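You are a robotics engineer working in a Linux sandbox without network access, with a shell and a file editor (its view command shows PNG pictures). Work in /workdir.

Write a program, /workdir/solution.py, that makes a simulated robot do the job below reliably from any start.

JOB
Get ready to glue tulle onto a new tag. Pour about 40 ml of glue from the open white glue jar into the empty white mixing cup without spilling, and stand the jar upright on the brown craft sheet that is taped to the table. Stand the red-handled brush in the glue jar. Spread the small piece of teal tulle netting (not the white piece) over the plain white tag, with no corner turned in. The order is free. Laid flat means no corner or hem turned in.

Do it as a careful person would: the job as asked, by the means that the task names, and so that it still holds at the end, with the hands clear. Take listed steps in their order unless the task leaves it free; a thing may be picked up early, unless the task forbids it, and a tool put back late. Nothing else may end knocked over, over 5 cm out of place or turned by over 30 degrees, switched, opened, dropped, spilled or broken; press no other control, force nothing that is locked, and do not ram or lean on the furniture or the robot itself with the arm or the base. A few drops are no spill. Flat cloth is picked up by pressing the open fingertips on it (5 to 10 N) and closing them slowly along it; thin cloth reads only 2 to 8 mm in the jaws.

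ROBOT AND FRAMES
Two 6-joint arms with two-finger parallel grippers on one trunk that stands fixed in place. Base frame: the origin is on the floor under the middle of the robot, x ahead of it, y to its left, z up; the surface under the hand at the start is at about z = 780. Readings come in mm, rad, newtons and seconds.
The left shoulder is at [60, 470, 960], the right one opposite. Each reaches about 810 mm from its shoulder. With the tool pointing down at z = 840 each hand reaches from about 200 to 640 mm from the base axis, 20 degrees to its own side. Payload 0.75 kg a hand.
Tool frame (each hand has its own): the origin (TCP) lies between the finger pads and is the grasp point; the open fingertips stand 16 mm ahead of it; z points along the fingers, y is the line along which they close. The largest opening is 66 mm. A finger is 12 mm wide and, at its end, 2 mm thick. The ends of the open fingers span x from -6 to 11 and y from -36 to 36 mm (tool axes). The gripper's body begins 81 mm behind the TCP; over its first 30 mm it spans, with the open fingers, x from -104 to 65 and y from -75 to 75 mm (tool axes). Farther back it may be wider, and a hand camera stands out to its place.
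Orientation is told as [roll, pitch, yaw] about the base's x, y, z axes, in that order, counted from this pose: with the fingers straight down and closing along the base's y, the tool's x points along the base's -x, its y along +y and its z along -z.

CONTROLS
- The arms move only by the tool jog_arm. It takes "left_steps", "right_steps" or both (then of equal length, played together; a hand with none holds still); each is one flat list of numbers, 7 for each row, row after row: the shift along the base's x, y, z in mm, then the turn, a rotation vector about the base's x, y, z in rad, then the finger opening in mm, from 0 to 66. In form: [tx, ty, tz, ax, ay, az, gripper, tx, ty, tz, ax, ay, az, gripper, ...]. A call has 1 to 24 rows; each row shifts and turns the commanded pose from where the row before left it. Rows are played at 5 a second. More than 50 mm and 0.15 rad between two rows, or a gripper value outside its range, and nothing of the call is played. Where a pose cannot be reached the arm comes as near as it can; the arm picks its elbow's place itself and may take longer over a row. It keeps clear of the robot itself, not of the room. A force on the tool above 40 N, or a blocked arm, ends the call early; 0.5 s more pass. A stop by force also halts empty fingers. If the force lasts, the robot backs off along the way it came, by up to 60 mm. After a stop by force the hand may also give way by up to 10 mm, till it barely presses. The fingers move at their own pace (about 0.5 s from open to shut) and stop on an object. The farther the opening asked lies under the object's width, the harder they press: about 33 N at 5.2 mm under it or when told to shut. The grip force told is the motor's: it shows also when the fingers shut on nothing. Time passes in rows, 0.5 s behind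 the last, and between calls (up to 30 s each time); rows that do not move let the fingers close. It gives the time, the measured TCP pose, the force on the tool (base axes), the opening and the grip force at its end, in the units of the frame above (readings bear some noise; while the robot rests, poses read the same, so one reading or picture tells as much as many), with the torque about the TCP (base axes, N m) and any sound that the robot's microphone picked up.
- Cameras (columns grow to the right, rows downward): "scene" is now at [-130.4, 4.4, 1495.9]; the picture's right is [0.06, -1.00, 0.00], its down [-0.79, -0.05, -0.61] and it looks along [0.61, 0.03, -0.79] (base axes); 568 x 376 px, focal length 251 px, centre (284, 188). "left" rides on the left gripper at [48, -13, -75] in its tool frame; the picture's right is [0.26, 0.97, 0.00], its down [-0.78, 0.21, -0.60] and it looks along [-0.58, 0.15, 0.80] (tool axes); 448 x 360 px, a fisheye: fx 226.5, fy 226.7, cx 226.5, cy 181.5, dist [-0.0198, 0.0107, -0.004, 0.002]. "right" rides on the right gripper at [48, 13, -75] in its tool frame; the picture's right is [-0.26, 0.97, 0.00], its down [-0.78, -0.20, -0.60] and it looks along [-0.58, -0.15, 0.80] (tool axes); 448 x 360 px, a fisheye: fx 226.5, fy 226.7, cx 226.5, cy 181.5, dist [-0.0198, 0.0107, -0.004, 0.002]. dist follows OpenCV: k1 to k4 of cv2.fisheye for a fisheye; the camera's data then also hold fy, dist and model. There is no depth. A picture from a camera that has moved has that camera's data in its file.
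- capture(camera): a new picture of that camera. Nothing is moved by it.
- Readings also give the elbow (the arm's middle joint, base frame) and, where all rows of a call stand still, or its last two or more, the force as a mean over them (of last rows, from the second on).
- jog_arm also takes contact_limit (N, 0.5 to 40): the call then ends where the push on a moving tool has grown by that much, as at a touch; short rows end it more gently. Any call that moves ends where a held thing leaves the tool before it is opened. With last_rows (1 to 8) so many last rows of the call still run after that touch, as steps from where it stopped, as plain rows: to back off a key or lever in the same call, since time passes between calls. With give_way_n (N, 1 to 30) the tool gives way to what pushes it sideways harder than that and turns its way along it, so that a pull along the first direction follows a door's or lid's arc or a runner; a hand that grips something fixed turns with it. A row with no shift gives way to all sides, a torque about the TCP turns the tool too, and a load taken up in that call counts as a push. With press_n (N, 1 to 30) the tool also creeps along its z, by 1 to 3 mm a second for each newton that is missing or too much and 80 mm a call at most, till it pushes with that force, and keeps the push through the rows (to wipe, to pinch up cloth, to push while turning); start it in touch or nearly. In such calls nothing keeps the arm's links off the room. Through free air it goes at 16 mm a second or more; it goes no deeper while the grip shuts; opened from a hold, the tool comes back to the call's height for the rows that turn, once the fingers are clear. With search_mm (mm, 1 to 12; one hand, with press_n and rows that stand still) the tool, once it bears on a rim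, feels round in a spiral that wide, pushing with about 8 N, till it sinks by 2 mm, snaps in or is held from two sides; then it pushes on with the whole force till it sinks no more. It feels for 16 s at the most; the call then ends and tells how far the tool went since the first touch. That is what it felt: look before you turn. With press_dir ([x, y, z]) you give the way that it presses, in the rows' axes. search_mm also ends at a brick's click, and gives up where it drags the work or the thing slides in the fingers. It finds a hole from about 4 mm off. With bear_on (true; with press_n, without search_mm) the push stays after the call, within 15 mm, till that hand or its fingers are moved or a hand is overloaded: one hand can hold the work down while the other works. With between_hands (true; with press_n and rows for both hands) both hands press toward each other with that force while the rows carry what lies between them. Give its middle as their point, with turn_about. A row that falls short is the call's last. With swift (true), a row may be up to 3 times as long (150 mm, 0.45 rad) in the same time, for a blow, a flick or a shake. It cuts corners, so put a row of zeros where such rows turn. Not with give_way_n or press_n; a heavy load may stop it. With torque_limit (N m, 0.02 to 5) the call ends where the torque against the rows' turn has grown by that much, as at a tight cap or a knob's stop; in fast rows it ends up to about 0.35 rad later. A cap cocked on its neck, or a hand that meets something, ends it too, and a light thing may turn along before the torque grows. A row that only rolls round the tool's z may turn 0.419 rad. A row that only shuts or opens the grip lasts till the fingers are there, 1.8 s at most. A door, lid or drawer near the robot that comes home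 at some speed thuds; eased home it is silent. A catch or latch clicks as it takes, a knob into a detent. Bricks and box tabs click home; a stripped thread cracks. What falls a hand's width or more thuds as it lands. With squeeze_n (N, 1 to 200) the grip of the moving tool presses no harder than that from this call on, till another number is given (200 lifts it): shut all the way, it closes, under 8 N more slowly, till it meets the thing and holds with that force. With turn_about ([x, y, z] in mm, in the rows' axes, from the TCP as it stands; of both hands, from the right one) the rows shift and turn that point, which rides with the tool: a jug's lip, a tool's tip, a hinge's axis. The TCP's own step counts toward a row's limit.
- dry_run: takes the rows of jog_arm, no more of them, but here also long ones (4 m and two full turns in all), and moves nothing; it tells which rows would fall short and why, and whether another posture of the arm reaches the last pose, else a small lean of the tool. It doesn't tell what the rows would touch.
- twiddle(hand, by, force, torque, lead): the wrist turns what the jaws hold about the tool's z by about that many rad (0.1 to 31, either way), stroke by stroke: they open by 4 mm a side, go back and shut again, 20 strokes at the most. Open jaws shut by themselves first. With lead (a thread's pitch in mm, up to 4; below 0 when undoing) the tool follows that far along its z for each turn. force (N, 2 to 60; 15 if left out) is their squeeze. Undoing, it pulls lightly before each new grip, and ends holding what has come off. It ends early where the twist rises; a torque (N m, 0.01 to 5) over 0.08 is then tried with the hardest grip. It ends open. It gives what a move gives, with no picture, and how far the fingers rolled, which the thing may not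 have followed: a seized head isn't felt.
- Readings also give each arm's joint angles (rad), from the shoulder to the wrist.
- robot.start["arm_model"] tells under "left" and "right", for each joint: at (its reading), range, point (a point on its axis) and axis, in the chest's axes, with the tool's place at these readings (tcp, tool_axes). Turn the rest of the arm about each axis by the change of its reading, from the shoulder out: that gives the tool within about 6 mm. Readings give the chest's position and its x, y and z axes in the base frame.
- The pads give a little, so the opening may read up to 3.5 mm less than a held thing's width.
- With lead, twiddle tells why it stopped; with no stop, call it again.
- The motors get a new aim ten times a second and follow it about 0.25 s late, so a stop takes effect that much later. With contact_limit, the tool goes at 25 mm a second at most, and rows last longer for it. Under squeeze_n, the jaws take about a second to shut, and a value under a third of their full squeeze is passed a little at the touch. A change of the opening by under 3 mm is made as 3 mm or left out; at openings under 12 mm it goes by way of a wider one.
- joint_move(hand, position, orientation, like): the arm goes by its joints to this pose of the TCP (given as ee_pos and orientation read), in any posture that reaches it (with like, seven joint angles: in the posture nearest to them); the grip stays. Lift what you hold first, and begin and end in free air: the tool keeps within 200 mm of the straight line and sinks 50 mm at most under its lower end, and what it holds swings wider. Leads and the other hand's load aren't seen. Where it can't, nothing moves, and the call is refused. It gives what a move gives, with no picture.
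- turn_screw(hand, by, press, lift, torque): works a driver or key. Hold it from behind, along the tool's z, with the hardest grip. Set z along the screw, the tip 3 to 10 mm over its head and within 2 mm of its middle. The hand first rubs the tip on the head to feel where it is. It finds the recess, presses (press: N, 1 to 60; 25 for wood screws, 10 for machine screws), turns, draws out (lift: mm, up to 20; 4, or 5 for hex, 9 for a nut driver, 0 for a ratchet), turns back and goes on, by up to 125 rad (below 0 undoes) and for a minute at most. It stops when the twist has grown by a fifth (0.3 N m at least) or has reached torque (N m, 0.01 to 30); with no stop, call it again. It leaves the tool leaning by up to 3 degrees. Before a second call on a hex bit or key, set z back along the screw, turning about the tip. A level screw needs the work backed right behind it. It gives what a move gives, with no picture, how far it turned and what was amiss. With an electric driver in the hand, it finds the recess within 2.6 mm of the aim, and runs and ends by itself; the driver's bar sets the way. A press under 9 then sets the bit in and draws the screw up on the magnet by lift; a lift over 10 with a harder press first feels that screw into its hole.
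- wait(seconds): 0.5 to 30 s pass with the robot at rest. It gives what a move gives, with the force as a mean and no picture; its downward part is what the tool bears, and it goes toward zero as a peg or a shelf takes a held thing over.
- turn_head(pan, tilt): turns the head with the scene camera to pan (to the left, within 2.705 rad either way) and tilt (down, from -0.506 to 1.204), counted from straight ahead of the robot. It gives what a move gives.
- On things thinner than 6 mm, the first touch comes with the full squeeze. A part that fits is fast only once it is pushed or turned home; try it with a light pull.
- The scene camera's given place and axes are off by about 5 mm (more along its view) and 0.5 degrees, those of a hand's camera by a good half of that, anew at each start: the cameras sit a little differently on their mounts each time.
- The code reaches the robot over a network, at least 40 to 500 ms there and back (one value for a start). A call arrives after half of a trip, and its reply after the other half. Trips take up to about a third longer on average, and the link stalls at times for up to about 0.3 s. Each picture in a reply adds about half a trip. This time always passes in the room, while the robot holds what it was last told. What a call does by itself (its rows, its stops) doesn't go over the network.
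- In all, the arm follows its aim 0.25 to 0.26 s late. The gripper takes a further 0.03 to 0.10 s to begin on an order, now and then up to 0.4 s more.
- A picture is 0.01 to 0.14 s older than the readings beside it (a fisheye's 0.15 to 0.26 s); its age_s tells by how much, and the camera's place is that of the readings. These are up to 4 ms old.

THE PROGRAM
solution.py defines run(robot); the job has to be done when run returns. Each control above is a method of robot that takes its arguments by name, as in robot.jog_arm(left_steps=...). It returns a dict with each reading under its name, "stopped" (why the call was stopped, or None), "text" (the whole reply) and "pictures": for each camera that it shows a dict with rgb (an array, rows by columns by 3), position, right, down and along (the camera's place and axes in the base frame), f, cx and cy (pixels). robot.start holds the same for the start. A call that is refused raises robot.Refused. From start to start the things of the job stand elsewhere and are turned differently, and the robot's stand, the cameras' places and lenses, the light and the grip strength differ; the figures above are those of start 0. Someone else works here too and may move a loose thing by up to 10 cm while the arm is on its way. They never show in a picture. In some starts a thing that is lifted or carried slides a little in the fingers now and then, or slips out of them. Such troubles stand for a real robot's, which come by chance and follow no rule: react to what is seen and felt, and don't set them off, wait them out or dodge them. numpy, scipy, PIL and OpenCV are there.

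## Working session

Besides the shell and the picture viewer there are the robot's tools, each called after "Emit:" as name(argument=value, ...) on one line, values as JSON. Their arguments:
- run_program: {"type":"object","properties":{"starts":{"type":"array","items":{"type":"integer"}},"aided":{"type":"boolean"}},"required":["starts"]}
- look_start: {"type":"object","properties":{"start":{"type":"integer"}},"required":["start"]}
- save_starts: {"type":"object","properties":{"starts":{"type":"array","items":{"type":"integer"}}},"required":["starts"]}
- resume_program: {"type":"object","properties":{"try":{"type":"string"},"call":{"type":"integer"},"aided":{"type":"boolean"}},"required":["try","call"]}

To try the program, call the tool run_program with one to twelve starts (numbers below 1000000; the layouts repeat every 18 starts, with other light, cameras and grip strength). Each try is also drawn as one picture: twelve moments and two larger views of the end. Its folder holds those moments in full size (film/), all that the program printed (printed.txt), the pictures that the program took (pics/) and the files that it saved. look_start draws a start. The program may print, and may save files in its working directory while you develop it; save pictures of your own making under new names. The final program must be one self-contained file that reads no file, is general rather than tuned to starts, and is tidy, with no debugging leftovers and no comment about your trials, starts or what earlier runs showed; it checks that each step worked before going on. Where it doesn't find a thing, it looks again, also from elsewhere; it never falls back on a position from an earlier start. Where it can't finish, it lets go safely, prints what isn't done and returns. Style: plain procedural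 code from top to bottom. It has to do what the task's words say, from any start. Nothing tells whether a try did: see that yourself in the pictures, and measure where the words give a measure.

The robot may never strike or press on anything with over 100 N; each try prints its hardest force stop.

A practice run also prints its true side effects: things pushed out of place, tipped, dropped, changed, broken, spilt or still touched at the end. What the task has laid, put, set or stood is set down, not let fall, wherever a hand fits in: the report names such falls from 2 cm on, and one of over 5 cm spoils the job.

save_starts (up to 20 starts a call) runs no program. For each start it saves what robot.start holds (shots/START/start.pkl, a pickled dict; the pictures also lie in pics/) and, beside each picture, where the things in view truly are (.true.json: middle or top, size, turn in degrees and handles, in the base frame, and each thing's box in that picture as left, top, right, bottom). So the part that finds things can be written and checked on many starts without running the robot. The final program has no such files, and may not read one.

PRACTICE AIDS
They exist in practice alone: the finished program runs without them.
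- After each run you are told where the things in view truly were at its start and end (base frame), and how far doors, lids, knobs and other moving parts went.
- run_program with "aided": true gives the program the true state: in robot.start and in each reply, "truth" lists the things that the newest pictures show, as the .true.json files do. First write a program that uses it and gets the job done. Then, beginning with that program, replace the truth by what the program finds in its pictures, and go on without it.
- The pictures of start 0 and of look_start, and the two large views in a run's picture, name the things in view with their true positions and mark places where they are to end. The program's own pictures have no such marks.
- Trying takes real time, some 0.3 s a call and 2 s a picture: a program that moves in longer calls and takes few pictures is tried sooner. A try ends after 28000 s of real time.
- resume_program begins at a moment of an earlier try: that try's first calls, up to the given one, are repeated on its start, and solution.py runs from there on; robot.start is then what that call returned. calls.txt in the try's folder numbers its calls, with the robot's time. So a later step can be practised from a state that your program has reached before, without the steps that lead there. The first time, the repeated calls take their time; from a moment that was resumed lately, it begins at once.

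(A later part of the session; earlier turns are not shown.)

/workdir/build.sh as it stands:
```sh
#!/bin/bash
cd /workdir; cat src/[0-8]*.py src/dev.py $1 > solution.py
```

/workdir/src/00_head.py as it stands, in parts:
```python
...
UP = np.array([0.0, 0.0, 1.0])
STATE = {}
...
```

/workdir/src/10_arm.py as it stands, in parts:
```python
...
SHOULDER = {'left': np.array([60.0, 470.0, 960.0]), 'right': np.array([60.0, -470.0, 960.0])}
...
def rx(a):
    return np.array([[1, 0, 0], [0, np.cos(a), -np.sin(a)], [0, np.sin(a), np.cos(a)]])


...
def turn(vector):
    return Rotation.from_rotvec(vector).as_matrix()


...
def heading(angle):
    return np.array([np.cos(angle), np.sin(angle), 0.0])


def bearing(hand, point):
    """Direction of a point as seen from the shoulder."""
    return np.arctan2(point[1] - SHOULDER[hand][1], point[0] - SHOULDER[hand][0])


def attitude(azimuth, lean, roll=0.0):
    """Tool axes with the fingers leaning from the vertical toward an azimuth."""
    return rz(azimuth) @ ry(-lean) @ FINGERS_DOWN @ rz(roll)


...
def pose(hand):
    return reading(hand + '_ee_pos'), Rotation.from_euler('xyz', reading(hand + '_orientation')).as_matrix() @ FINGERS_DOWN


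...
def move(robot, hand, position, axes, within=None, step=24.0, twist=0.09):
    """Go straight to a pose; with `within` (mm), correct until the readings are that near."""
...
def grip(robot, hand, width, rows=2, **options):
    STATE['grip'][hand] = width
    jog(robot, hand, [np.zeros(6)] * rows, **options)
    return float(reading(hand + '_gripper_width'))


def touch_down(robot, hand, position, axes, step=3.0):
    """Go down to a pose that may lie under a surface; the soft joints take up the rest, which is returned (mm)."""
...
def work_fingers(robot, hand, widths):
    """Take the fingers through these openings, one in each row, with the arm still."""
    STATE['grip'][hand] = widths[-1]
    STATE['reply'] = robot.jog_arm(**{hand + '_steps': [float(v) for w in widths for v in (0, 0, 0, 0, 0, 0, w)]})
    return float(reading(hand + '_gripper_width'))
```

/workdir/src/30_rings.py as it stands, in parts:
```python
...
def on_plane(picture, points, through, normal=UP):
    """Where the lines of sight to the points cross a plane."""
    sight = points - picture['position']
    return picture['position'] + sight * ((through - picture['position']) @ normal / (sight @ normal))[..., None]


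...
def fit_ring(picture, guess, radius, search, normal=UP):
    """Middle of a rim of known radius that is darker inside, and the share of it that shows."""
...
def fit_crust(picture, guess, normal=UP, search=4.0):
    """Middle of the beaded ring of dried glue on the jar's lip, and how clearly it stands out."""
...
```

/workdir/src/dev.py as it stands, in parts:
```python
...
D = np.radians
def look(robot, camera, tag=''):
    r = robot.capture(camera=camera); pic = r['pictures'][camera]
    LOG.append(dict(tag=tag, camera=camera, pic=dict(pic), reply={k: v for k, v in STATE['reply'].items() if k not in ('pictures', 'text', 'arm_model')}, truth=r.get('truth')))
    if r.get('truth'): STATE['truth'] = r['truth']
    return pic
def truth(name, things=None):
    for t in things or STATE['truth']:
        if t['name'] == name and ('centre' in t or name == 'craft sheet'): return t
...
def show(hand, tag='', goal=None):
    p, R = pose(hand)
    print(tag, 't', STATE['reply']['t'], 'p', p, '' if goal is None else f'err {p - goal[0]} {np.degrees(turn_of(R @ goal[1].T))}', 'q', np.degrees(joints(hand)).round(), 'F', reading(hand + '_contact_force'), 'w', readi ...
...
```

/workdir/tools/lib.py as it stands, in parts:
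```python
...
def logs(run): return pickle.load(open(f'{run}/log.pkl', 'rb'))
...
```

```bash
cd /workdir && cat src/20_cam.py src/30_rings.py src/dev.py tools/lib.py
```

```text
# ---------------------------------------------------------------- pictures

def look(robot, camera):
    return robot.capture(camera=camera)['pictures'][camera]


def project(picture, points):
    """Pixels (column, row) of points in the base frame."""
    d = np.asarray(points, float) - picture['position']
    x, y, z = d @ picture['right'], d @ picture['down'], d @ picture['along']
    if 'dist' in picture:
        off = np.hypot(x, y) + 1e-9
        angle = np.arctan2(off, z)
        scale = angle * np.polyval([*picture['dist'][::-1], 1.0], angle ** 2) / off
    else:
        scale = 1 / np.maximum(z, 1e-6)
    return np.stack([picture['cx'] + picture['f'] * x * scale,
                     picture['cy'] + picture.get('fy', picture['f']) * y * scale], -1)


def rays(picture, pixels):
    """Unit directions, in the base frame, of pixels."""
    pixels = np.asarray(pixels, float)
    x = (pixels[..., 0] - picture['cx']) / picture['f']
    y = (pixels[..., 1] - picture['cy']) / picture.get('fy', picture['f'])
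    off = np.hypot(x, y) + 1e-9
    angle = off if 'dist' in picture else np.arctan(off)
    for _ in range(6 if 'dist' in picture else 0):
        angle = off / np.polyval([*picture['dist'][::-1], 1.0], angle ** 2)
    local = np.stack([x / off * np.sin(angle), y / off * np.sin(angle), np.cos(angle)], -1)
    return local @ np.array([picture['right'], picture['down'], picture['along']])


def sample(picture, points, image=None):
    """The picture's values at a 2-D array of points; NaN outside the picture."""
    image = picture['rgb'] if image is None else image
    pixels = project(picture, points).astype(np.float32)
    return cv2.remap(image.astype(np.float32), pixels[..., 0], pixels[..., 1], cv2.INTER_LINEAR,
                     borderMode=cv2.BORDER_CONSTANT, borderValue=[np.nan] * 3)


def grid(middle, half, cell, height):
    """Points of a level square round `middle`; x grows with the column, y with the row."""
    steps = np.arange(-half, half + cell / 2, cell)
    x, y = np.meshgrid(middle[0] + steps, middle[1] + steps)
    return np.dstack([x, y, np.full_like(x, height)])


# ---------------------------------------------------------------- round rims

def circle(middle, radius, normal=UP, count=72):
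    """Points of circles: one row for each angle, one column for each radius."""
    across = unit(np.cross(normal, [0.3, 0.9, 0.1]))
    angles = np.arange(count) * 2 * np.pi / count
    spokes = np.outer(np.cos(angles), across) + np.outer(np.sin(angles), np.cross(normal, across))
    return middle + spokes[:, None, :] * np.atleast_1d(radius)[None, :, None]


def on_plane(picture, points, through, normal=UP):
    """Where the lines of sight to the points cross a plane."""
    sight = points - picture['position']
    return picture['position'] + sight * ((through - picture['position']) @ normal / (sight @ normal))[..., None]


def brightness(picture):
    """Logarithm of the grey value; NaN on the black robot."""
    grey = cv2.GaussianBlur(picture['rgb'].astype(np.float32).mean(2), (0, 0), 0.7)
    return np.log(grey + 25)


def fit_ring(picture, guess, radius, search, normal=UP):
    """Middle of a rim of known radius that is darker inside, and the share of it that shows."""
    image = brightness(picture)
    depth = np.linalg.norm(guess - picture['position'])
    cell = max(0.5, 0.8 * depth / picture['f'])
    across = unit(np.cross(normal, [0.3, 0.9, 0.1]))
    along = np.cross(normal, across)
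    steps = np.arange(-search - 1.4 * radius, search + 1.4 * radius, cell)
    flat = sample(picture, guess + steps[None, :, None] * across + steps[:, None, None] * along, image)
    slope_y, slope_x = (np.nan_to_num(g) / cell for g in np.gradient(flat))
    size = np.hypot(slope_x, slope_y) + 0.03
    slope_x, slope_y = slope_x / size, slope_y / size
    best = -1, guess
    for scale in np.exp(np.arange(-0.2, 0.201, 0.025)):
        reach = int(1.3 * radius / cell)
        y, x = np.mgrid[-reach:reach + 1, -reach:reach + 1] * cell
        r = np.hypot(x, y) + 1e-6
        band = np.exp(-0.5 * ((r - radius * scale) / max(0.8, cell)) ** 2)
        band /= band.sum()
        score = (cv2.filter2D(slope_x, -1, band * x / r, borderType=cv2.BORDER_CONSTANT)
                 + cv2.filter2D(slope_y, -1, band * y / r, borderType=cv2.BORDER_CONSTANT))
        score[np.hypot(steps[:, None], steps[None, :]) > search] = -1
        row, column = np.unravel_index(score.argmax(), score.shape)
        if score[row, column] > best[0]:
            seen = guess + steps[column] * across + steps[row] * along
            best = score[row, column], picture['position'] + (seen - picture['position']) / scale
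    return best[1], best[0]


def fit_crust(picture, guess, normal=UP, search=4.0):
    """Middle of the beaded ring of dried glue on the jar's lip, and how clearly it stands out."""
    image = np.log(picture['rgb'].astype(np.float32).mean(2) + 25)
    radii = np.arange(15, 33, 0.15)
    middle, angles = np.array(guess, float), np.arange(256) * 2 * np.pi / 256
    spokes = circle(np.zeros(3), 1.0, normal, 4)[:, 0]
    for reach in (search, 1.5, 0.6):
        polar = sample(picture, circle(middle, radii, normal, 256), image)
        polar = np.nan_to_num(polar, nan=5.0)
        ripple = gaussian_filter1d(polar, 1.0, 0, mode='wrap') - gaussian_filter1d(polar, 2.0, 0, mode='wrap')
        ripple = gaussian_filter1d(np.sqrt(gaussian_filter1d(ripple ** 2, 3, 0, mode='wrap')), 1.5, 1)
        ripple /= ripple + np.percentile(ripple, 93)
        best = None
        for u in np.linspace(-reach, reach, 13):
            for v in np.linspace(-reach, reach, 13):
                shift = np.round((u * np.cos(angles) + v * np.sin(angles)) / 0.15).astype(int)
                profile = np.take_along_axis(ripple, np.clip(np.arange(30, 90) + shift[:, None], 0, len(radii) - 1), 1).mean(0)
                if best is None or profile.max() > best[0].max():
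                    best = profile, u, v
        profile = best[0]
        weight = np.maximum(profile - (0.7 * profile.max() + 0.3 * np.median(profile)), 0)
        radius = weight @ radii[30:90] / weight.sum()
        middle = picture['position'] + (middle + best[1] * spokes[0] + best[2] * spokes[1] - picture['position']) * CRUST_RADIUS / radius
    return middle, profile.max() - np.median(profile)


import pickle
LOG = []
np.set_printoptions(precision=1, suppress=True, linewidth=200)
D = np.radians
def look(robot, camera, tag=''):
    r = robot.capture(camera=camera); pic = r['pictures'][camera]
    LOG.append(dict(tag=tag, camera=camera, pic=dict(pic), reply={k: v for k, v in STATE['reply'].items() if k not in ('pictures', 'text', 'arm_model')}, truth=r.get('truth')))
    if r.get('truth'): STATE['truth'] = r['truth']
    return pic
def truth(name, things=None):
    for t in things or STATE['truth']:
        if t['name'] == name and ('centre' in t or name == 'craft sheet'): return t
def begin(robot):
    STATE.update(reply=robot.start, grip={h: 66.0 if robot.start[h + '_gripper_width'] > 62 else (0.0 if robot.start[h + '_grip_force'] > 3 else robot.start[h + '_gripper_width']) for h in SHOULDER}, lag={h: np.zeros(6) for h in SHOULDER}, truth=robot.start.get('truth'))
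def show(hand, tag='', goal=None):
    p, R = pose(hand)
    print(tag, 't', STATE['reply']['t'], 'p', p, '' if goal is None else f'err {p - goal[0]} {np.degrees(turn_of(R @ goal[1].T))}', 'q', np.degrees(joints(hand)).round(), 'F', reading(hand + '_contact_force'), 'w', reading(hand + '_gripper_width'), reading(hand + '_grip_force'), STATE['reply']['stopped'] or '')
def run(robot):
    import sys
    keep = sys.stdout; sys.stdout = open('dev.txt', 'w')
    begin(robot)
    try:
        trial(robot)
    finally:
        sys.stdout.close(); sys.stdout = keep
        pickle.dump(LOG, open('log.pkl', 'wb'))
JARS = [[492.0, 261.0], [459.0, 446.0], [502.0, 291.0], [483.0, 422.0], [504.0, 298.0], [394.0, 213.0], [405.0, 181.0], [437.0, 342.0], [487.0, 345.0], [499.0, 396.0], [419.0, 249.0], [423.0, 470.0], [388.0, 258.0], [421.0, 244.0], [463.0, 307.0], [443.0, 182.0], [463.0, 259.0], [511.0, 201.0]]
def layout(robot):
    j = np.array(truth('glue jar', robot.start['truth'])['centre'][:2]); return int(np.argmin(np.linalg.norm(np.array(JARS) - j, axis=1)))
def tul():
    t = min([t for t in STATE['reply'].get('truth') or STATE['truth'] if t['name'] == 'tulle piece'] or [t for t in STATE['truth'] if t['name'] == 'tulle piece'], key=lambda t: t['centre'][0]); return t
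def tuls():
    t = tul(); return f"{np.array(t['centre'])} cz {[int(c[2]) - 780 for c in t['own_corners']]} top {t['top_z'] - 780} open {t['lies_open']}"
def tulle_az():
    k = np.array(tul()['own_corners']); d = k[1] - k[0] + k[2] - k[3]; return np.arctan2(d[1], d[0])
import glob, pickle, sys, os, json
for f in sorted(glob.glob('/workdir/src/[0-9]*.py')): exec(compile(open(f).read(), f, 'exec'))
np.set_printoptions(precision=1, suppress=True, linewidth=200)
D = np.radians
def logs(run): return pickle.load(open(f'{run}/log.pkl', 'rb'))
def rpose(r, h): return np.array(r[h + '_ee_pos'], float), Rotation.from_euler('xyz', r[h + '_orientation']).as_matrix() @ FINGERS_DOWN
def tr(e, name):
    for t in e['truth'] or []:
        if t['name'] == name and ('centre' in t or name == 'craft sheet'): return t
def u8(a): return np.clip(np.nan_to_num(a), 0, 255).astype(np.uint8)
def tile(ims, cols, name='view/a.png', bgr=False):
    ims = [u8(i) if i.ndim == 3 else np.dstack([u8(i)] * 3) for i in ims]
    h = max(i.shape[0] for i in ims); w = max(i.shape[1] for i in ims)
    ims = [cv2.copyMakeBorder(i, 0, h - i.shape[0], 0, w - i.shape[1], 0) for i in ims]
    while len(ims) % cols: ims.append(np.zeros_like(ims[0]))
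    out = np.vstack([np.hstack(ims[i:i + cols]) for i in range(0, len(ims), cols)])
    cv2.imwrite('/workdir/' + name, out if bgr else out[:, :, ::-1])
def label(im, s):
    im = np.ascontiguousarray(u8(im)); cv2.putText(im, str(s), (3, 13), 0, 0.45, (255, 0, 0), 1); return im
def dots(im, uv, col=(255, 0, 0), r=1):
    for u in np.reshape(uv, (-1, 2)):
        if np.isfinite(u).all() and np.abs(u).max() < 5000: cv2.circle(im, (int(round(u[0] * 16)), int(round(u[1] * 16))), int(r * 16), col, -1, cv2.LINE_AA, 4)
    return im
```

```bash
cd /workdir && cat tools/e15.py tools/e4.py tools/e16.py tools/e12.py
```

```text
def reach(h, c, az):
    return next(D(l) for l in range(0, 70, 2) if np.linalg.norm(c + UP * 30 - 216 * attitude(az, D(l))[:, 2] - SHOULDER[h]) < 587)
def wrap(a, period=2 * np.pi): return (a + period / 2) % period - period / 2
def trial(robot):
    L = layout(robot); h = 'left'
    edge, inside, outside, spin = {0: (3, 16, 8, 0), 1: (3, 22, 8, 0), 6: (3, 12, 8, 0), 7: (3, 16, 8, 1), 10: (1, 16, 8, 1), 3: (3, 22, 8, 1), 11: (1, 22, 8, 1), 12: (1, 12, 8, 1), 13: (0, 16, 8, 0), 14: (2, 16, 8, 0)}[L]
    tag = truth('white chipboard tag')
    move(robot, 'right', [300, -470, 1050], attitude(0, 0)); STATE['reply'] = robot.turn_head(pan=0.1, tilt=0.9); look(robot, 'scene')
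    tag = tag or truth('white chipboard tag'); yaw = D(tag['yaw']) + np.pi / 2; tag = np.array(tag['centre'])
    STATE['reply'] = robot.turn_head(pan=2, tilt=-0.5)
    c = np.array(tul()['centre']); c[2] = 781
    if spin:
        to = np.r_[c[0], -46, 781]; R = attitude(bearing('right', to) + D(30), 0); STATE['grip']['right'] = 0; g = c + UP * 16
        move(robot, 'right', g + UP * 60, R); move(robot, 'right', g + UP * 20, R, within=3)
        s = touch_down(robot, 'right', g - UP * 5, R)
        jog(robot, 'right', [np.r_[(to - c) / 18, 0, 0, D(-61) / 18]] * 18)
        move(robot, 'right', pose('right')[0] + UP * 60, pose('right')[1], step=8); look(robot, 'right', 'dragged'); print(f' DRAGGED {s:.0f}', tuls(), np.degrees(tulle_az()).round())
        move(robot, 'right', [300, -470, 1050], attitude(0, 0))
    tilt = 0; opening = inside + outside
    for attempt in range(4):
        k = np.array(tul()['own_corners']); c = np.array(tul()['centre']); e = unit(np.r_[(k[(edge + 1) % 4] - k[edge])[:2], 0]); m = (k[(edge + 1) % 4] + k[edge]) / 2; m[2] = 781
        inward = np.cross(UP, e); inward *= np.sign(inward @ (c - m)); p = m + (inside - outside) / 2 * inward
        az = bearing(h, p); az += wrap(np.arctan2(e[1], e[0]) - az, np.pi); lean = reach(h, p, az)
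        R = turn(np.cross(UP, inward) * D(tilt)) @ attitude(az, lean); tip = 16 * R[:, 2] - UP * 6 * np.sin(lean); g = p - tip
        STATE['grip'][h] = opening
        if attempt == 0: print('L', L, edge, inside, outside, spin, 'lean', round(np.degrees(lean)), 'off', round(np.degrees(az - bearing(h, p)))); move(robot, h, g + UP * 90, R)
        move(robot, h, g + UP * 20, R, within=3, step=15)
        s = touch_down(robot, h, g - UP * 7, R); z = pose(h)[0]; look(robot, h, 'down'); c = np.array(tul()['centre'])
        w = work_fingers(robot, h, [w for w in np.arange(opening - 4, 3, -4) for _ in (0, 1)] + [0] * 3); look(robot, h, 'shut')
        slid = (c - np.array(tul()['centre'])) @ inward
        print(f' tilt {tilt} s {s:.0f} w {w} slid {slid:.0f} miss {(z - g) @ inward:.0f}', tuls())
        move(robot, h, z + UP * (90 if w > 0.3 else 30), R, step=8, within=6); look(robot, h, 'lift')
        if tul()['centre'][2] > 797: break
        tilt += -2 if slid > 4 else 2
    else: return
    print(' hang', tuls()); side = R[:, 1] @ inward
    az = bearing(h, tag); az += wrap(yaw + np.pi / 2 - az, np.pi); R = attitude(az, 0); inward = np.sign(side) * R[:, 1]
    g = tag - inward * 27; g[2] = z[2] + tip[2] + 16 + 4
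    st = move(robot, h, g + UP * 85 + inward * 75, R, step=15)
    if st: print(st)
    move(robot, h, g + UP * 45 + inward * 60, R, step=8); move(robot, h, g + UP * 8 + inward * 20, R, step=8); move(robot, h, g, R, step=4, within=1.5); look(robot, h, 'laid'); print(' laid', tuls())
    work_fingers(robot, h, [6, 12, 12]); print(' open', tuls())
    move(robot, h, g - inward * 22 + UP * 2, R, step=4)
    move(robot, h, g - inward * 22 + UP * 50, R, step=8); look(robot, h, 'up'); print(' PLACED', tuls(), 'off', (np.array(tul()['centre']) - tag) @ np.array([inward, np.cross(UP, inward)]).T, 'turn', np.degrees(wrap(tulle_az() - yaw, np.pi / 2)).round())
def jar_pose(lip, az, tilt, held):
    RJ = rz(az) @ ry(tilt); o = lip - RJ @ [25, 0, 0]
    return o + RJ @ held[0], RJ @ held[1]
def lip_height(tilt):
    return 831 + 12 + np.interp(np.degrees(tilt), [0, 30, 45, 60, 75, 90], [85, 66, 42, 27, 17, 10])
def trial(robot):
    jar = np.array(truth('glue jar')['centre']); jar[2] = 865
    cup = np.array(truth('mixing cup')['centre'])
    move(robot, 'right', [300, -400, 1050], attitude(0, 0))
    az = bearing('left', jar) - D(70)
    R = attitude(az, D(45), np.pi); u = heading(az)
    move(robot, 'left', jar + UP * 150, R)
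    for dz in (60, 25):
        g = jar + UP * dz - 5 * u, R
        move(robot, 'left', *g, within=1.5); show('left', 'over', g)
        pic = look(robot, 'left', 'jar')
        c, s = fit_ring(pic, jar, 23, 25); jar, s2 = fit_crust(pic, on_plane(pic, c, jar)); print(jar, s, s2)
    g = jar - 5 * u, R
    move(robot, 'left', *g, within=1.5, step=8); show('left', 'at', g)
    pic = look(robot, 'left', 'at'); jar, s2 = fit_crust(pic, jar); print(jar, s2)
    grip(robot, 'left', 0, 5); show('left', 'gripped')
    pic = look(robot, 'left', 'held'); jar, s2 = fit_crust(pic, jar); print(jar, s2, truth('glue jar'))
    p, R = pose('left'); held = rz(-az) @ (p - jar), rz(-az) @ R
    print('held', held[0])
    move(robot, 'left', p + UP * 70, R, step=12); show('left', 'lifted')
    pic = look(robot, 'left', 'lifted'); p, R = pose('left'); c, s2 = fit_crust(pic, p - rz(az) @ held[0]); print(rz(-az) @ (p - c), s2, truth('glue jar'))
    az = bearing('left', cup) - D(70); u = heading(az)
    lip = lambda t: np.r_[cup[:2], lip_height(t)] - 8 * u
    move(robot, 'left', *jar_pose(lip(0), az, 0, held), step=15, within=3); look(robot, 'left', 'tilt0')
    last = 0
    for deg in (15, 30, 40, 45, 50, 54, 58, 62, 66, 70, 70, 74, 74, 78, 78, 78, 60, 30, 0):
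        ts = np.linspace(last, D(deg), 2 + int(abs(D(deg) - last) / 0.04))[1:]; last = D(deg)
        follow(robot, 'left', [jar_pose(lip(t), az, t, held) for t in ts]); show('left', f'tilt {deg}', jar_pose(lip(last), az, last, held))
        look(robot, 'left', f'tilt{deg}'); print('   ', truth('glue jar'))
        if deg == 74: look(robot, 'scene')
    p, R = pose('left')
    move(robot, 'left', p - 70 * u, R); look(robot, 'left', 'after')
def over(robot, h, p, height, az, tag, roll=0):
    for lean in range(0, 50, 3):
        R = turn(heading(bearing(h, p) - np.pi / 2) * D(lean)) @ attitude(az, 0, roll); axis = R @ ry(-D(12)) @ UP
        g = p - axis * height - R @ [48, -13, -75]
        if np.linalg.norm(g - 200 * R[:, 2] - SHOULDER[h]) < 590: break
    move(robot, h, g, R, step=40, twist=0.13); look(robot, h, tag)
def trial(robot):
    h = 'left'
    move(robot, 'right', [300, -480, 1050], attitude(0, 0), step=40); move(robot, h, [300, 560, 1080], attitude(0, 0), step=40); STATE['reply'] = robot.turn_head(pan=0.2, tilt=0.8); look(robot, 'scene')
    T = {t['name']: t for t in robot.start['truth'] + STATE['truth'] if 'centre' in t or t['name'] == 'craft sheet'}; tu = np.array(tul()['centre'])
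    STATE['reply'] = robot.turn_head(pan=2, tilt=-0.5)
    over(robot, h, np.array([390, 380, 780.]), 380, 0, 'A'); over(robot, h, np.array([390, 160, 780.]), 350, 0, 'B')
    over(robot, h, np.array(T['craft sheet']['top']) + [-120, 90, 0], 300, -0.4, 'sheet')
    over(robot, h, tu, 200, D(-80), 'tulle')
    over(robot, h, np.array(T['glue brush']['centre']), 230, D(-70), 'brush')
    for n, tag in (('white chipboard tag', 'tag'), ('mixing cup', 'cup')):
        p = np.array(T[n]['centre']); over(robot, h, p, 220, bearing(h, p), tag)
    jar = np.array(T['glue jar']['centre']); jar[2] = 865; az = bearing(h, jar) - D(70); R = attitude(az, D(45), np.pi)
    move(robot, h, jar + UP * 150, attitude(bearing(h, jar) + D(55), 0), step=40); move(robot, h, jar + UP * 150, R, step=40, twist=0.13)
    for dz in (70, 20):
        move(robot, h, jar + UP * dz - 5 * heading(az), R, within=3); look(robot, h, f'jar{dz}')
    move(robot, h, jar + UP * 200, R)
def reach(h, c, az):
    return next(D(l) for l in range(0, 70, 2) if np.linalg.norm(c + UP * 30 - 216 * attitude(az, D(l))[:, 2] - SHOULDER[h]) < 587)
def trial(robot):
    L = layout(robot)
    opening, deep, shut, extra, press = {0: (30, 5, 0, 10, 3), 1: (30, 5, 4, 10, 3), 3: (30, 8, 0, 10, 3), 6: (30, 8, 4, 10, 3), 7: (26, 5, 0, 14, 3), 10: (30, 5, 0, 20, 1), 11: (30, 8, 4, 20, 1), 12: (34, 5, 4, 10, 3), 13: (26, 8, 4, 14, 1), 14: (34, 8, 0, 10, 3)}[L]; h = 'left'
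    tag = np.array(truth('white chipboard tag')['centre']) if truth('white chipboard tag') else None
    move(robot, 'right', [300, -470, 1050], attitude(0, 0)); STATE['reply'] = robot.turn_head(pan=0.1, tilt=0.9); look(robot, 'scene')
    if tag is None: tag = np.array(truth('white chipboard tag')['centre'])
    STATE['reply'] = robot.turn_head(pan=2, tilt=-0.5)
    c = np.array(tul()['centre']); c[2] = 781
    if c[1] < -100:
        to = c + [0, 105, 0]; R = attitude(bearing('right', to), 0); STATE['grip']['right'] = 0; g = c + UP * 16 + [0, 15, 0]
        move(robot, 'right', g + UP * 60, R); move(robot, 'right', g + UP * 20, R, within=3)
        s = touch_down(robot, 'right', g - UP * 5, R); STATE['lag']['right'] *= 1
        jog(robot, 'right', [np.r_[0, 7, 0, 0, 0, 0]] * 15); show('right', 'dragged')
        move(robot, 'right', pose('right')[0] + UP * 60, R, step=8); look(robot, 'right', 'dragged'); print(f' DRAGGED {s:.0f}', tuls())
        move(robot, 'right', [300, -470, 1050], attitude(0, 0))
    for attempt in range(3):
        c = np.array(tul()['centre']); c[2] = 781
        az = bearing(h, c); lean = reach(h, c, az); R = attitude(az, lean); tip = 16 * R[:, 2] - UP * 6 * np.sin(lean)
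        STATE['grip'][h] = opening
        if attempt == 0: print('L', L, 'lean', round(np.degrees(lean)), opening, deep, shut, extra, press); move(robot, h, c - tip + UP * 90, R)
        move(robot, h, c - tip + UP * 20, R, within=3, step=15)
        s = touch_down(robot, h, c - tip - UP * deep, R); z = pose(h)[0][2]
        w = work_fingers(robot, h, [w for w in np.arange(opening - 4, shut + 3, -4) for _ in (0, 1)] + [shut] * 4)
        p = pose(h)[0]
        move(robot, h, p + UP * 40, R, step=6, within=5); look(robot, h, 'lift'); print(f' s {s:.0f} w {w}', tuls())
        if tul()['centre'][2] > 797: break
        deep += 3
    else: return
    az = bearing(h, tag); R = attitude(az, lean); tip = 16 * R[:, 2] - UP * 6 * np.sin(lean)
    g = tag - tip; g[2] = z + 1
    st = move(robot, h, g + UP * 45, R, step=15, within=3)
    if st: print(st)
    move(robot, h, g + UP * 15, R, step=6, within=2)
    s = touch_down(robot, h, g - UP * press, R)
    work_fingers(robot, h, list(np.arange(shut + 6, opening + extra + 1, 4)) + [opening + extra] * 2)
    move(robot, h, g + UP * 50, R, step=6); look(robot, h, 'up'); print(f' PLACED {s:.0f}', tuls())
    for k in range(3):
        if tul()['lies_open'] > 0.94: break
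        k = np.array(tul()['own_corners']); d = min([k[0] - k[2], k[1] - k[3]], key=lambda d: np.hypot(*d[:2])); a = np.arctan2(d[1], d[0]) + np.pi / 2
        a = az + (a - az + np.pi / 2) % np.pi - np.pi / 2
        c = np.array(tul()['centre']); c[2] = 781; STATE['grip'][h] = 24; g = c + UP * 18; R = attitude(a, 0)
        move(robot, h, g + UP * 40, R, within=2, step=12); move(robot, h, g + UP * 12, R, within=2, step=6)
        s = touch_down(robot, h, g + UP * 1, R)
        work_fingers(robot, h, list(range(28, 66, 4)) + [66])
        move(robot, h, g + UP * 45, R, step=6); look(robot, h, 'spread'); print(f' SPREAD {np.degrees(a):.0f} {s:.1f}', tuls())
    print(' tag moved', np.array(truth('white chipboard tag')['centre']) - tag, 'off', np.array(tul()['centre']) - truth('white chipboard tag')['centre'])
```

```bash
cd /workdir && cat tools/showlog.py && python3 tools/showlog.py runs/018_start20 4 0.75 && python3 -c "
exec(open('tools/lib.py').read())
L=logs('runs/018_start20')
for e in L: print(e['tag'], e['pic']['position'], e['pic']['along'].round(2) if hasattr(e['pic']['along'],'round') else e['pic']['along'])
for t in L[0]['truth']: print(t)
"
```

```text
exec(open('/workdir/tools/lib.py').read())
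# showlog.py run cols scale [tag regex] [slice]
import re
L=[(i,e) for i,e in enumerate(logs(sys.argv[1])) if len(sys.argv)<5 or re.search(sys.argv[4],e['tag'] or e['camera'])]
if len(sys.argv)>5: L=eval('L['+sys.argv[5]+']')
sc=float(sys.argv[3])
tile([label(cv2.resize(e['pic']['rgb'],None,fx=sc,fy=sc,interpolation=cv2.INTER_AREA if sc<1 else cv2.INTER_CUBIC),f"{i} {e['tag']} t={e['reply']['t']}") for i,e in L],int(sys.argv[2]))
 [-125.6   16.5 1505.3] [ 0.7  0.1 -0.7]
A [ 307.6  378.2 1152.8] [ 0.6  0.2 -0.8]
B [ 317.6  158.4 1115.5] [ 0.6  0.2 -0.8]
sheet [ 517.   215.7 1053.6] [ 0.7 -0.2 -0.7]
tulle [438.2  44.4 946.9] [ 0.4 -0.7 -0.6]
brush [314.3  10.3 995.2] [ 0.4 -0.6 -0.8]
tag [ 417.7  106.1 1008.7] [ 0.5 -0.3 -0.8]
cup [ 455.8  200.1 1010.7] [ 0.6 -0.2 -0.8]
jar70 [ 516.4  314.7 1020.4] [-0.2 -0.1 -1. ]
jar20 [514.9 316.1 970.6] [-0.2 -0.1 -1. ]
{'name': 'glue jar', 'centre': [502.0, 291.0, 822.0], 'size': [68.0, 67.0, 85.0], 'yaw': -167.0, 'tilt': 0, 'foot_top_z': [780.0, 865.0]}
{'name': 'mixing cup', 'centre': [491.0, 174.0, 805.0], 'size': [80.0, 78.0, 51.0], 'yaw': 109.0, 'tilt': 0, 'foot_top_z': [780.0, 831.0]}
{'name': 'craft sheet', 'top': [740.0, 70.0, 780.0], 'size': [520.0, 340.0], 'yaw': -90.0}
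{'name': 'glue brush', 'centre': [338.0, -55.0, 785.0], 'size': [11.0, 10.0, 185.0], 'yaw': -90.0, 'tilt': 91, 'foot_top_z': [776.0, 793.0]}
{'name': 'tulle piece', 'centre': [490.0, -51.0, 783.0], 'corners': [[530.0, -84.0, 781.0], [518.0, -9.0, 782.0], [450.0, -20.0, 780.0], [461.0, -92.0, 781.0]], 'top_z': 789.0, 'own_corners': [[450.0, -20.0, 780.0], [461.0, -92.0, 781.0], [530.0, -84.0, 781.0], [518.0, -9.0, 782.0]], 'lies_open': 0.99}
{'name': 'white chipboard tag', 'top': [451.0, 74.0, 781.0], 'size': [60.0, 110.0], 'yaw': -76.0}
{'name': 'heat tool', 'centre': [647.0, -479.0, 805.0], 'size': [248.0, 47.0, 50.0], 'yaw': -65.0, 'tilt': 0, 'foot_top_z': [780.0, 830.0]}
```

View /workdir/view/a.png

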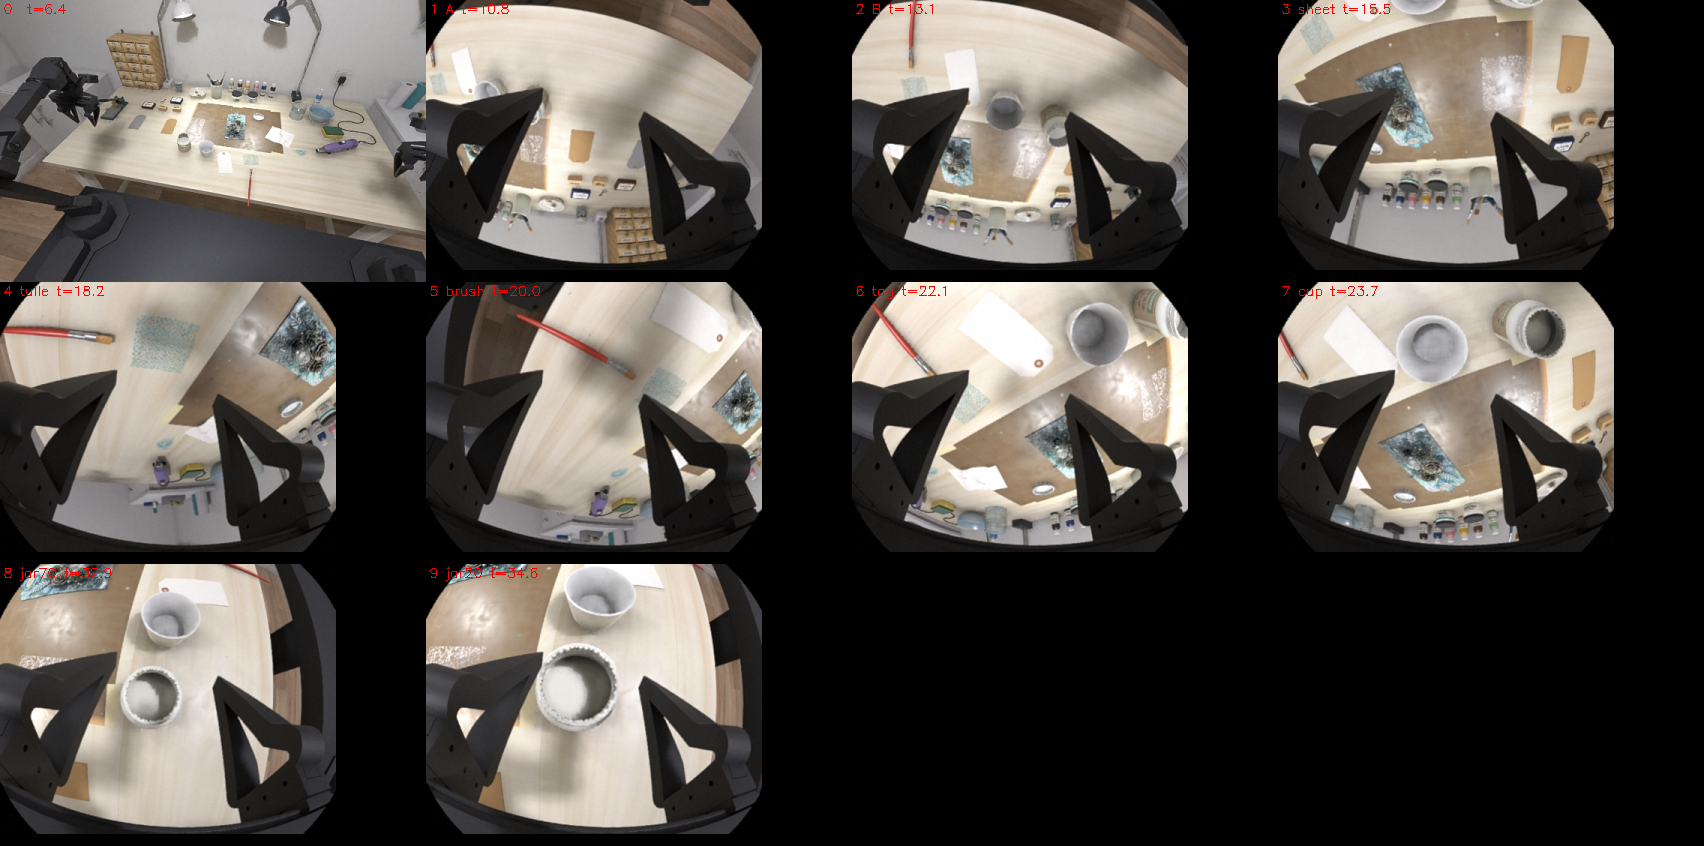

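```bash
cd /workdir && cat > tools/e17.py <<'EOF'
def wrap(a, period=2 * np.pi): return (a + period / 2) % period - period / 2
def view(h, target, az, slant, distance):
    R = attitude(az, slant - D(12)); sight = attitude(az, slant)[:, 2]
    return target - sight * distance - R @ [48, -13 if h == 'left' else 13, -75], R
def tb():
    t = truth('glue brush', STATE['reply'].get('truth')) or truth('glue brush'); return t
def trial(robot):
    h = 'left'
    move(robot, 'right', [300, -480, 1050], attitude(0, 0), step=40); move(robot, h, [300, 560, 1080], attitude(0, 0), step=40); STATE['reply'] = robot.turn_head(pan=0.1, tilt=0.9); look(robot, 'scene')
    T = {t['name']: t for t in robot.start['truth'] + STATE['truth'] if 'centre' in t or t['name'] == 'craft sheet'}
    STATE['reply'] = robot.turn_head(pan=2, tilt=-0.5)
    jar = np.array(T['glue jar']['centre']); jar[2] = 865; az = bearing(h, jar) - D(70); R = attitude(az, D(45), np.pi); u = heading(az)
    move(robot, h, jar + UP * 150, attitude(bearing(h, jar) + D(55), 0), step=40); move(robot, h, jar + UP * 150, R, step=40, twist=0.13)
    for dz in (60, 25):
        move(robot, h, jar + UP * dz - 5 * u, R, within=1.5)
        pic = look(robot, h, 'jar'); c, s = fit_ring(pic, jar, 23, 25); jar, s2 = fit_crust(pic, on_plane(pic, c, jar)); print(jar, s, s2)
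    move(robot, h, jar - 5 * u, R, within=1.5, step=8)
    grip(robot, h, 0, 5); show(h, 'gripped'); z = pose(h)[0][2]
    move(robot, h, pose(h)[0] + UP * 80, R, step=12); look(robot, h, 'lifted'); print(truth('glue jar'))
    spot = np.array(T['craft sheet']['top']) + [-118, 105, 85]; az = bearing(h, spot) - D(40); R = attitude(az, D(45), np.pi); u = heading(az)
    R = turn(-np.cross(UP, u) * D(3)) @ R
    g = spot - 5 * u; g[2] = z
    move(robot, h, g + UP * 80, R, step=15); look(robot, h, 'overspot'); show(h, 'over'); print(truth('glue jar'))
    move(robot, h, g + UP * 15, R, step=8, within=2);  look(robot, h, 'near'); print(truth('glue jar'))
    s = touch_down(robot, h, g - UP * 8, R); show(h, f'down {s:.1f}'); look(robot, h, 'down'); print(truth('glue jar'))
    work_fingers(robot, h, [58, 66, 66]); look(robot, h, 'open'); show(h, 'open'); print(truth('glue jar'))
    move(robot, h, pose(h)[0] + UP * 60, R, step=8); pic = look(robot, h, 'up'); print(truth('glue jar'))
    c, s = fit_ring(pic, spot, 23, 25); jar, s2 = fit_crust(pic, on_plane(pic, c, spot)); print('jar seen', jar, s, s2)
    move(robot, h, pose(h)[0] + UP * 60 - 80 * heading(bearing(h, spot)), R)
    move(robot, h, [420, 200, 1030], attitude(D(60), 0), twist=0.13)
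    move(robot, h, [350, 100, 1000], attitude(D(-60), 0), twist=0.13)
    b = np.array(T['glue brush']['centre']); p = b - [33, 0, 0]; p[2] = 780
    for lean in range(0, 40, 2):
        R = rx(-D(lean)) @ attitude(np.pi, 0)
        if np.linalg.norm(p + UP * 30 - 216 * R[:, 2] - SHOULDER[h]) < 587: break
    print('lean', lean); g = p - 16 * R[:, 2]; STATE['grip'][h] = 30
    move(robot, h, g + UP * 120, R, twist=0.13); look(robot, h, 'brush120')
    move(robot, h, g + UP * 35, R, within=2); look(robot, h, 'brush35')
    s = touch_down(robot, h, g - UP * 3, R); look(robot, h, 'brush0'); show(h, f'down {s:.1f}'); print(tb())
    work_fingers(robot, h, [22, 16, 0, 0, 0]); show(h, 'shut'); look(robot, h, 'shut'); print(tb())
    move(robot, h, pose(h)[0] + UP * 60, R, step=8); look(robot, h, 'lift'); show(h, 'lift'); print(tb())
    az = bearing(h, jar); R = attitude(az, D(68)); down = R[:, 0]
    mid = jar - 150 * heading(az); mid[2] = 1020
    move(robot, h, [330, 150, 1020], attitude(D(-120), 0)); move(robot, h, mid, attitude(az, D(20)))
    tip = lambda depth: jar + down * (depth - 125) - 12 * R[:, 2]
    move(robot, h, tip(-50), R); move(robot, h, tip(-20), R, within=2); show(h, 'above')
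    for k, da in enumerate((-16, 16)):
        move(robot, 'right', *view('right', jar + UP * 30, bearing('right', jar) + D(da), D(55), 270), step=40, twist=0.13); look(robot, 'right', f'obs{k}'); show('right')
    print(tb(), truth('glue jar'))
    move(robot, h, tip(30), R, step=8, within=2); look(robot, 'right', 'half'); print(tb(), truth('glue jar'))
    move(robot, h, tip(78), R, step=6, within=2); look(robot, 'right', 'in'); print(tb(), truth('glue jar')); show(h)
    work_fingers(robot, h, [16, 30, 50, 50]); look(robot, 'right', 'open'); print(tb())
    move(robot, h, pose(h)[0] - 70 * R[:, 2], R, step=10); look(robot, 'right', 'away'); look(robot, h, 'away'); print(tb(), truth('glue jar'))
EOF
./build.sh tools/e17.py; python3 - <<'EOF'
import json,glob
for s in range(18):
    T=json.load(open(sorted(glob.glob(f'/workdir/shots/{s}/pics/*scene.true.json'))[0]))
    T=T if isinstance(T,list) else T['things']
    d={t['name']:(t.get('centre') or t.get('top'))[:2] for t in T if 'centre' in t or t['name']=='craft sheet'}
    print(s,d.get('craft sheet'),d.get('glue jar'),d.get('mixing cup'),d.get('white chipboard tag'),d.get('glue brush'))
EOF
```

```text
0 [740.0, 120.0] [492.0, 261.0] [362.0, 340.0] [370.0, 116.0] [338.0, -5.0]
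1 [690.0, 70.0] [459.0, 446.0] [308.0, 271.0] [448.0, 129.0] [288.0, -55.0]
2 [740.0, 70.0] [502.0, 291.0] [491.0, 174.0] [451.0, 74.0] [338.0, -55.0]
3 [690.0, -30.0] [483.0, 422.0] [300.0, 343.0] [353.0, 182.0] [288.0, -155.0]
4 [740.0, 70.0] [504.0, 298.0] [361.0, 402.0] [472.0, 180.0] [338.0, -55.0]
5 [740.0, 120.0] [394.0, 213.0] [351.0, 367.0] [345.0, 95.0] [338.0, -5.0]
6 [690.0, 70.0] [405.0, 181.0] [359.0, 297.0] [377.0, 74.0] [288.0, -55.0]
7 [690.0, 70.0] [437.0, 342.0] [314.0, 261.0] [464.0, 196.0] [288.0, -55.0]
8 [740.0, 120.0] [487.0, 345.0] [320.0, 322.0] [419.0, 120.0] [338.0, -5.0]
9 [740.0, 70.0] [499.0, 396.0] [348.0, 353.0] [455.0, 140.0] [338.0, -55.0]
10 [690.0, 70.0] [419.0, 249.0] [309.0, 356.0] [433.0, 109.0] [288.0, -55.0]
11 [690.0, -30.0] [423.0, 470.0] [271.0, 485.0] [352.0, 313.0] [288.0, -155.0]
12 [690.0, -30.0] [388.0, 258.0] [357.0, 429.0] [353.0, 127.0] [288.0, -155.0]
13 [690.0, 70.0] [421.0, 244.0] [284.0, 288.0] [343.0, 151.0] [288.0, -55.0]
14 [690.0, 70.0] [463.0, 307.0] [425.0, 441.0] [330.0, 206.0] [288.0, -55.0]
15 [690.0, 70.0] [443.0, 182.0] [287.0, 153.0] [450.0, 74.0] [288.0, -55.0]
16 [690.0, 120.0] [463.0, 259.0] [352.0, 231.0] [342.0, 116.0] [288.0, -5.0]
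17 [740.0, 70.0] [511.0, 201.0] [330.0, 199.0] [488.0, 69.0] [338.0, -55.0]
```

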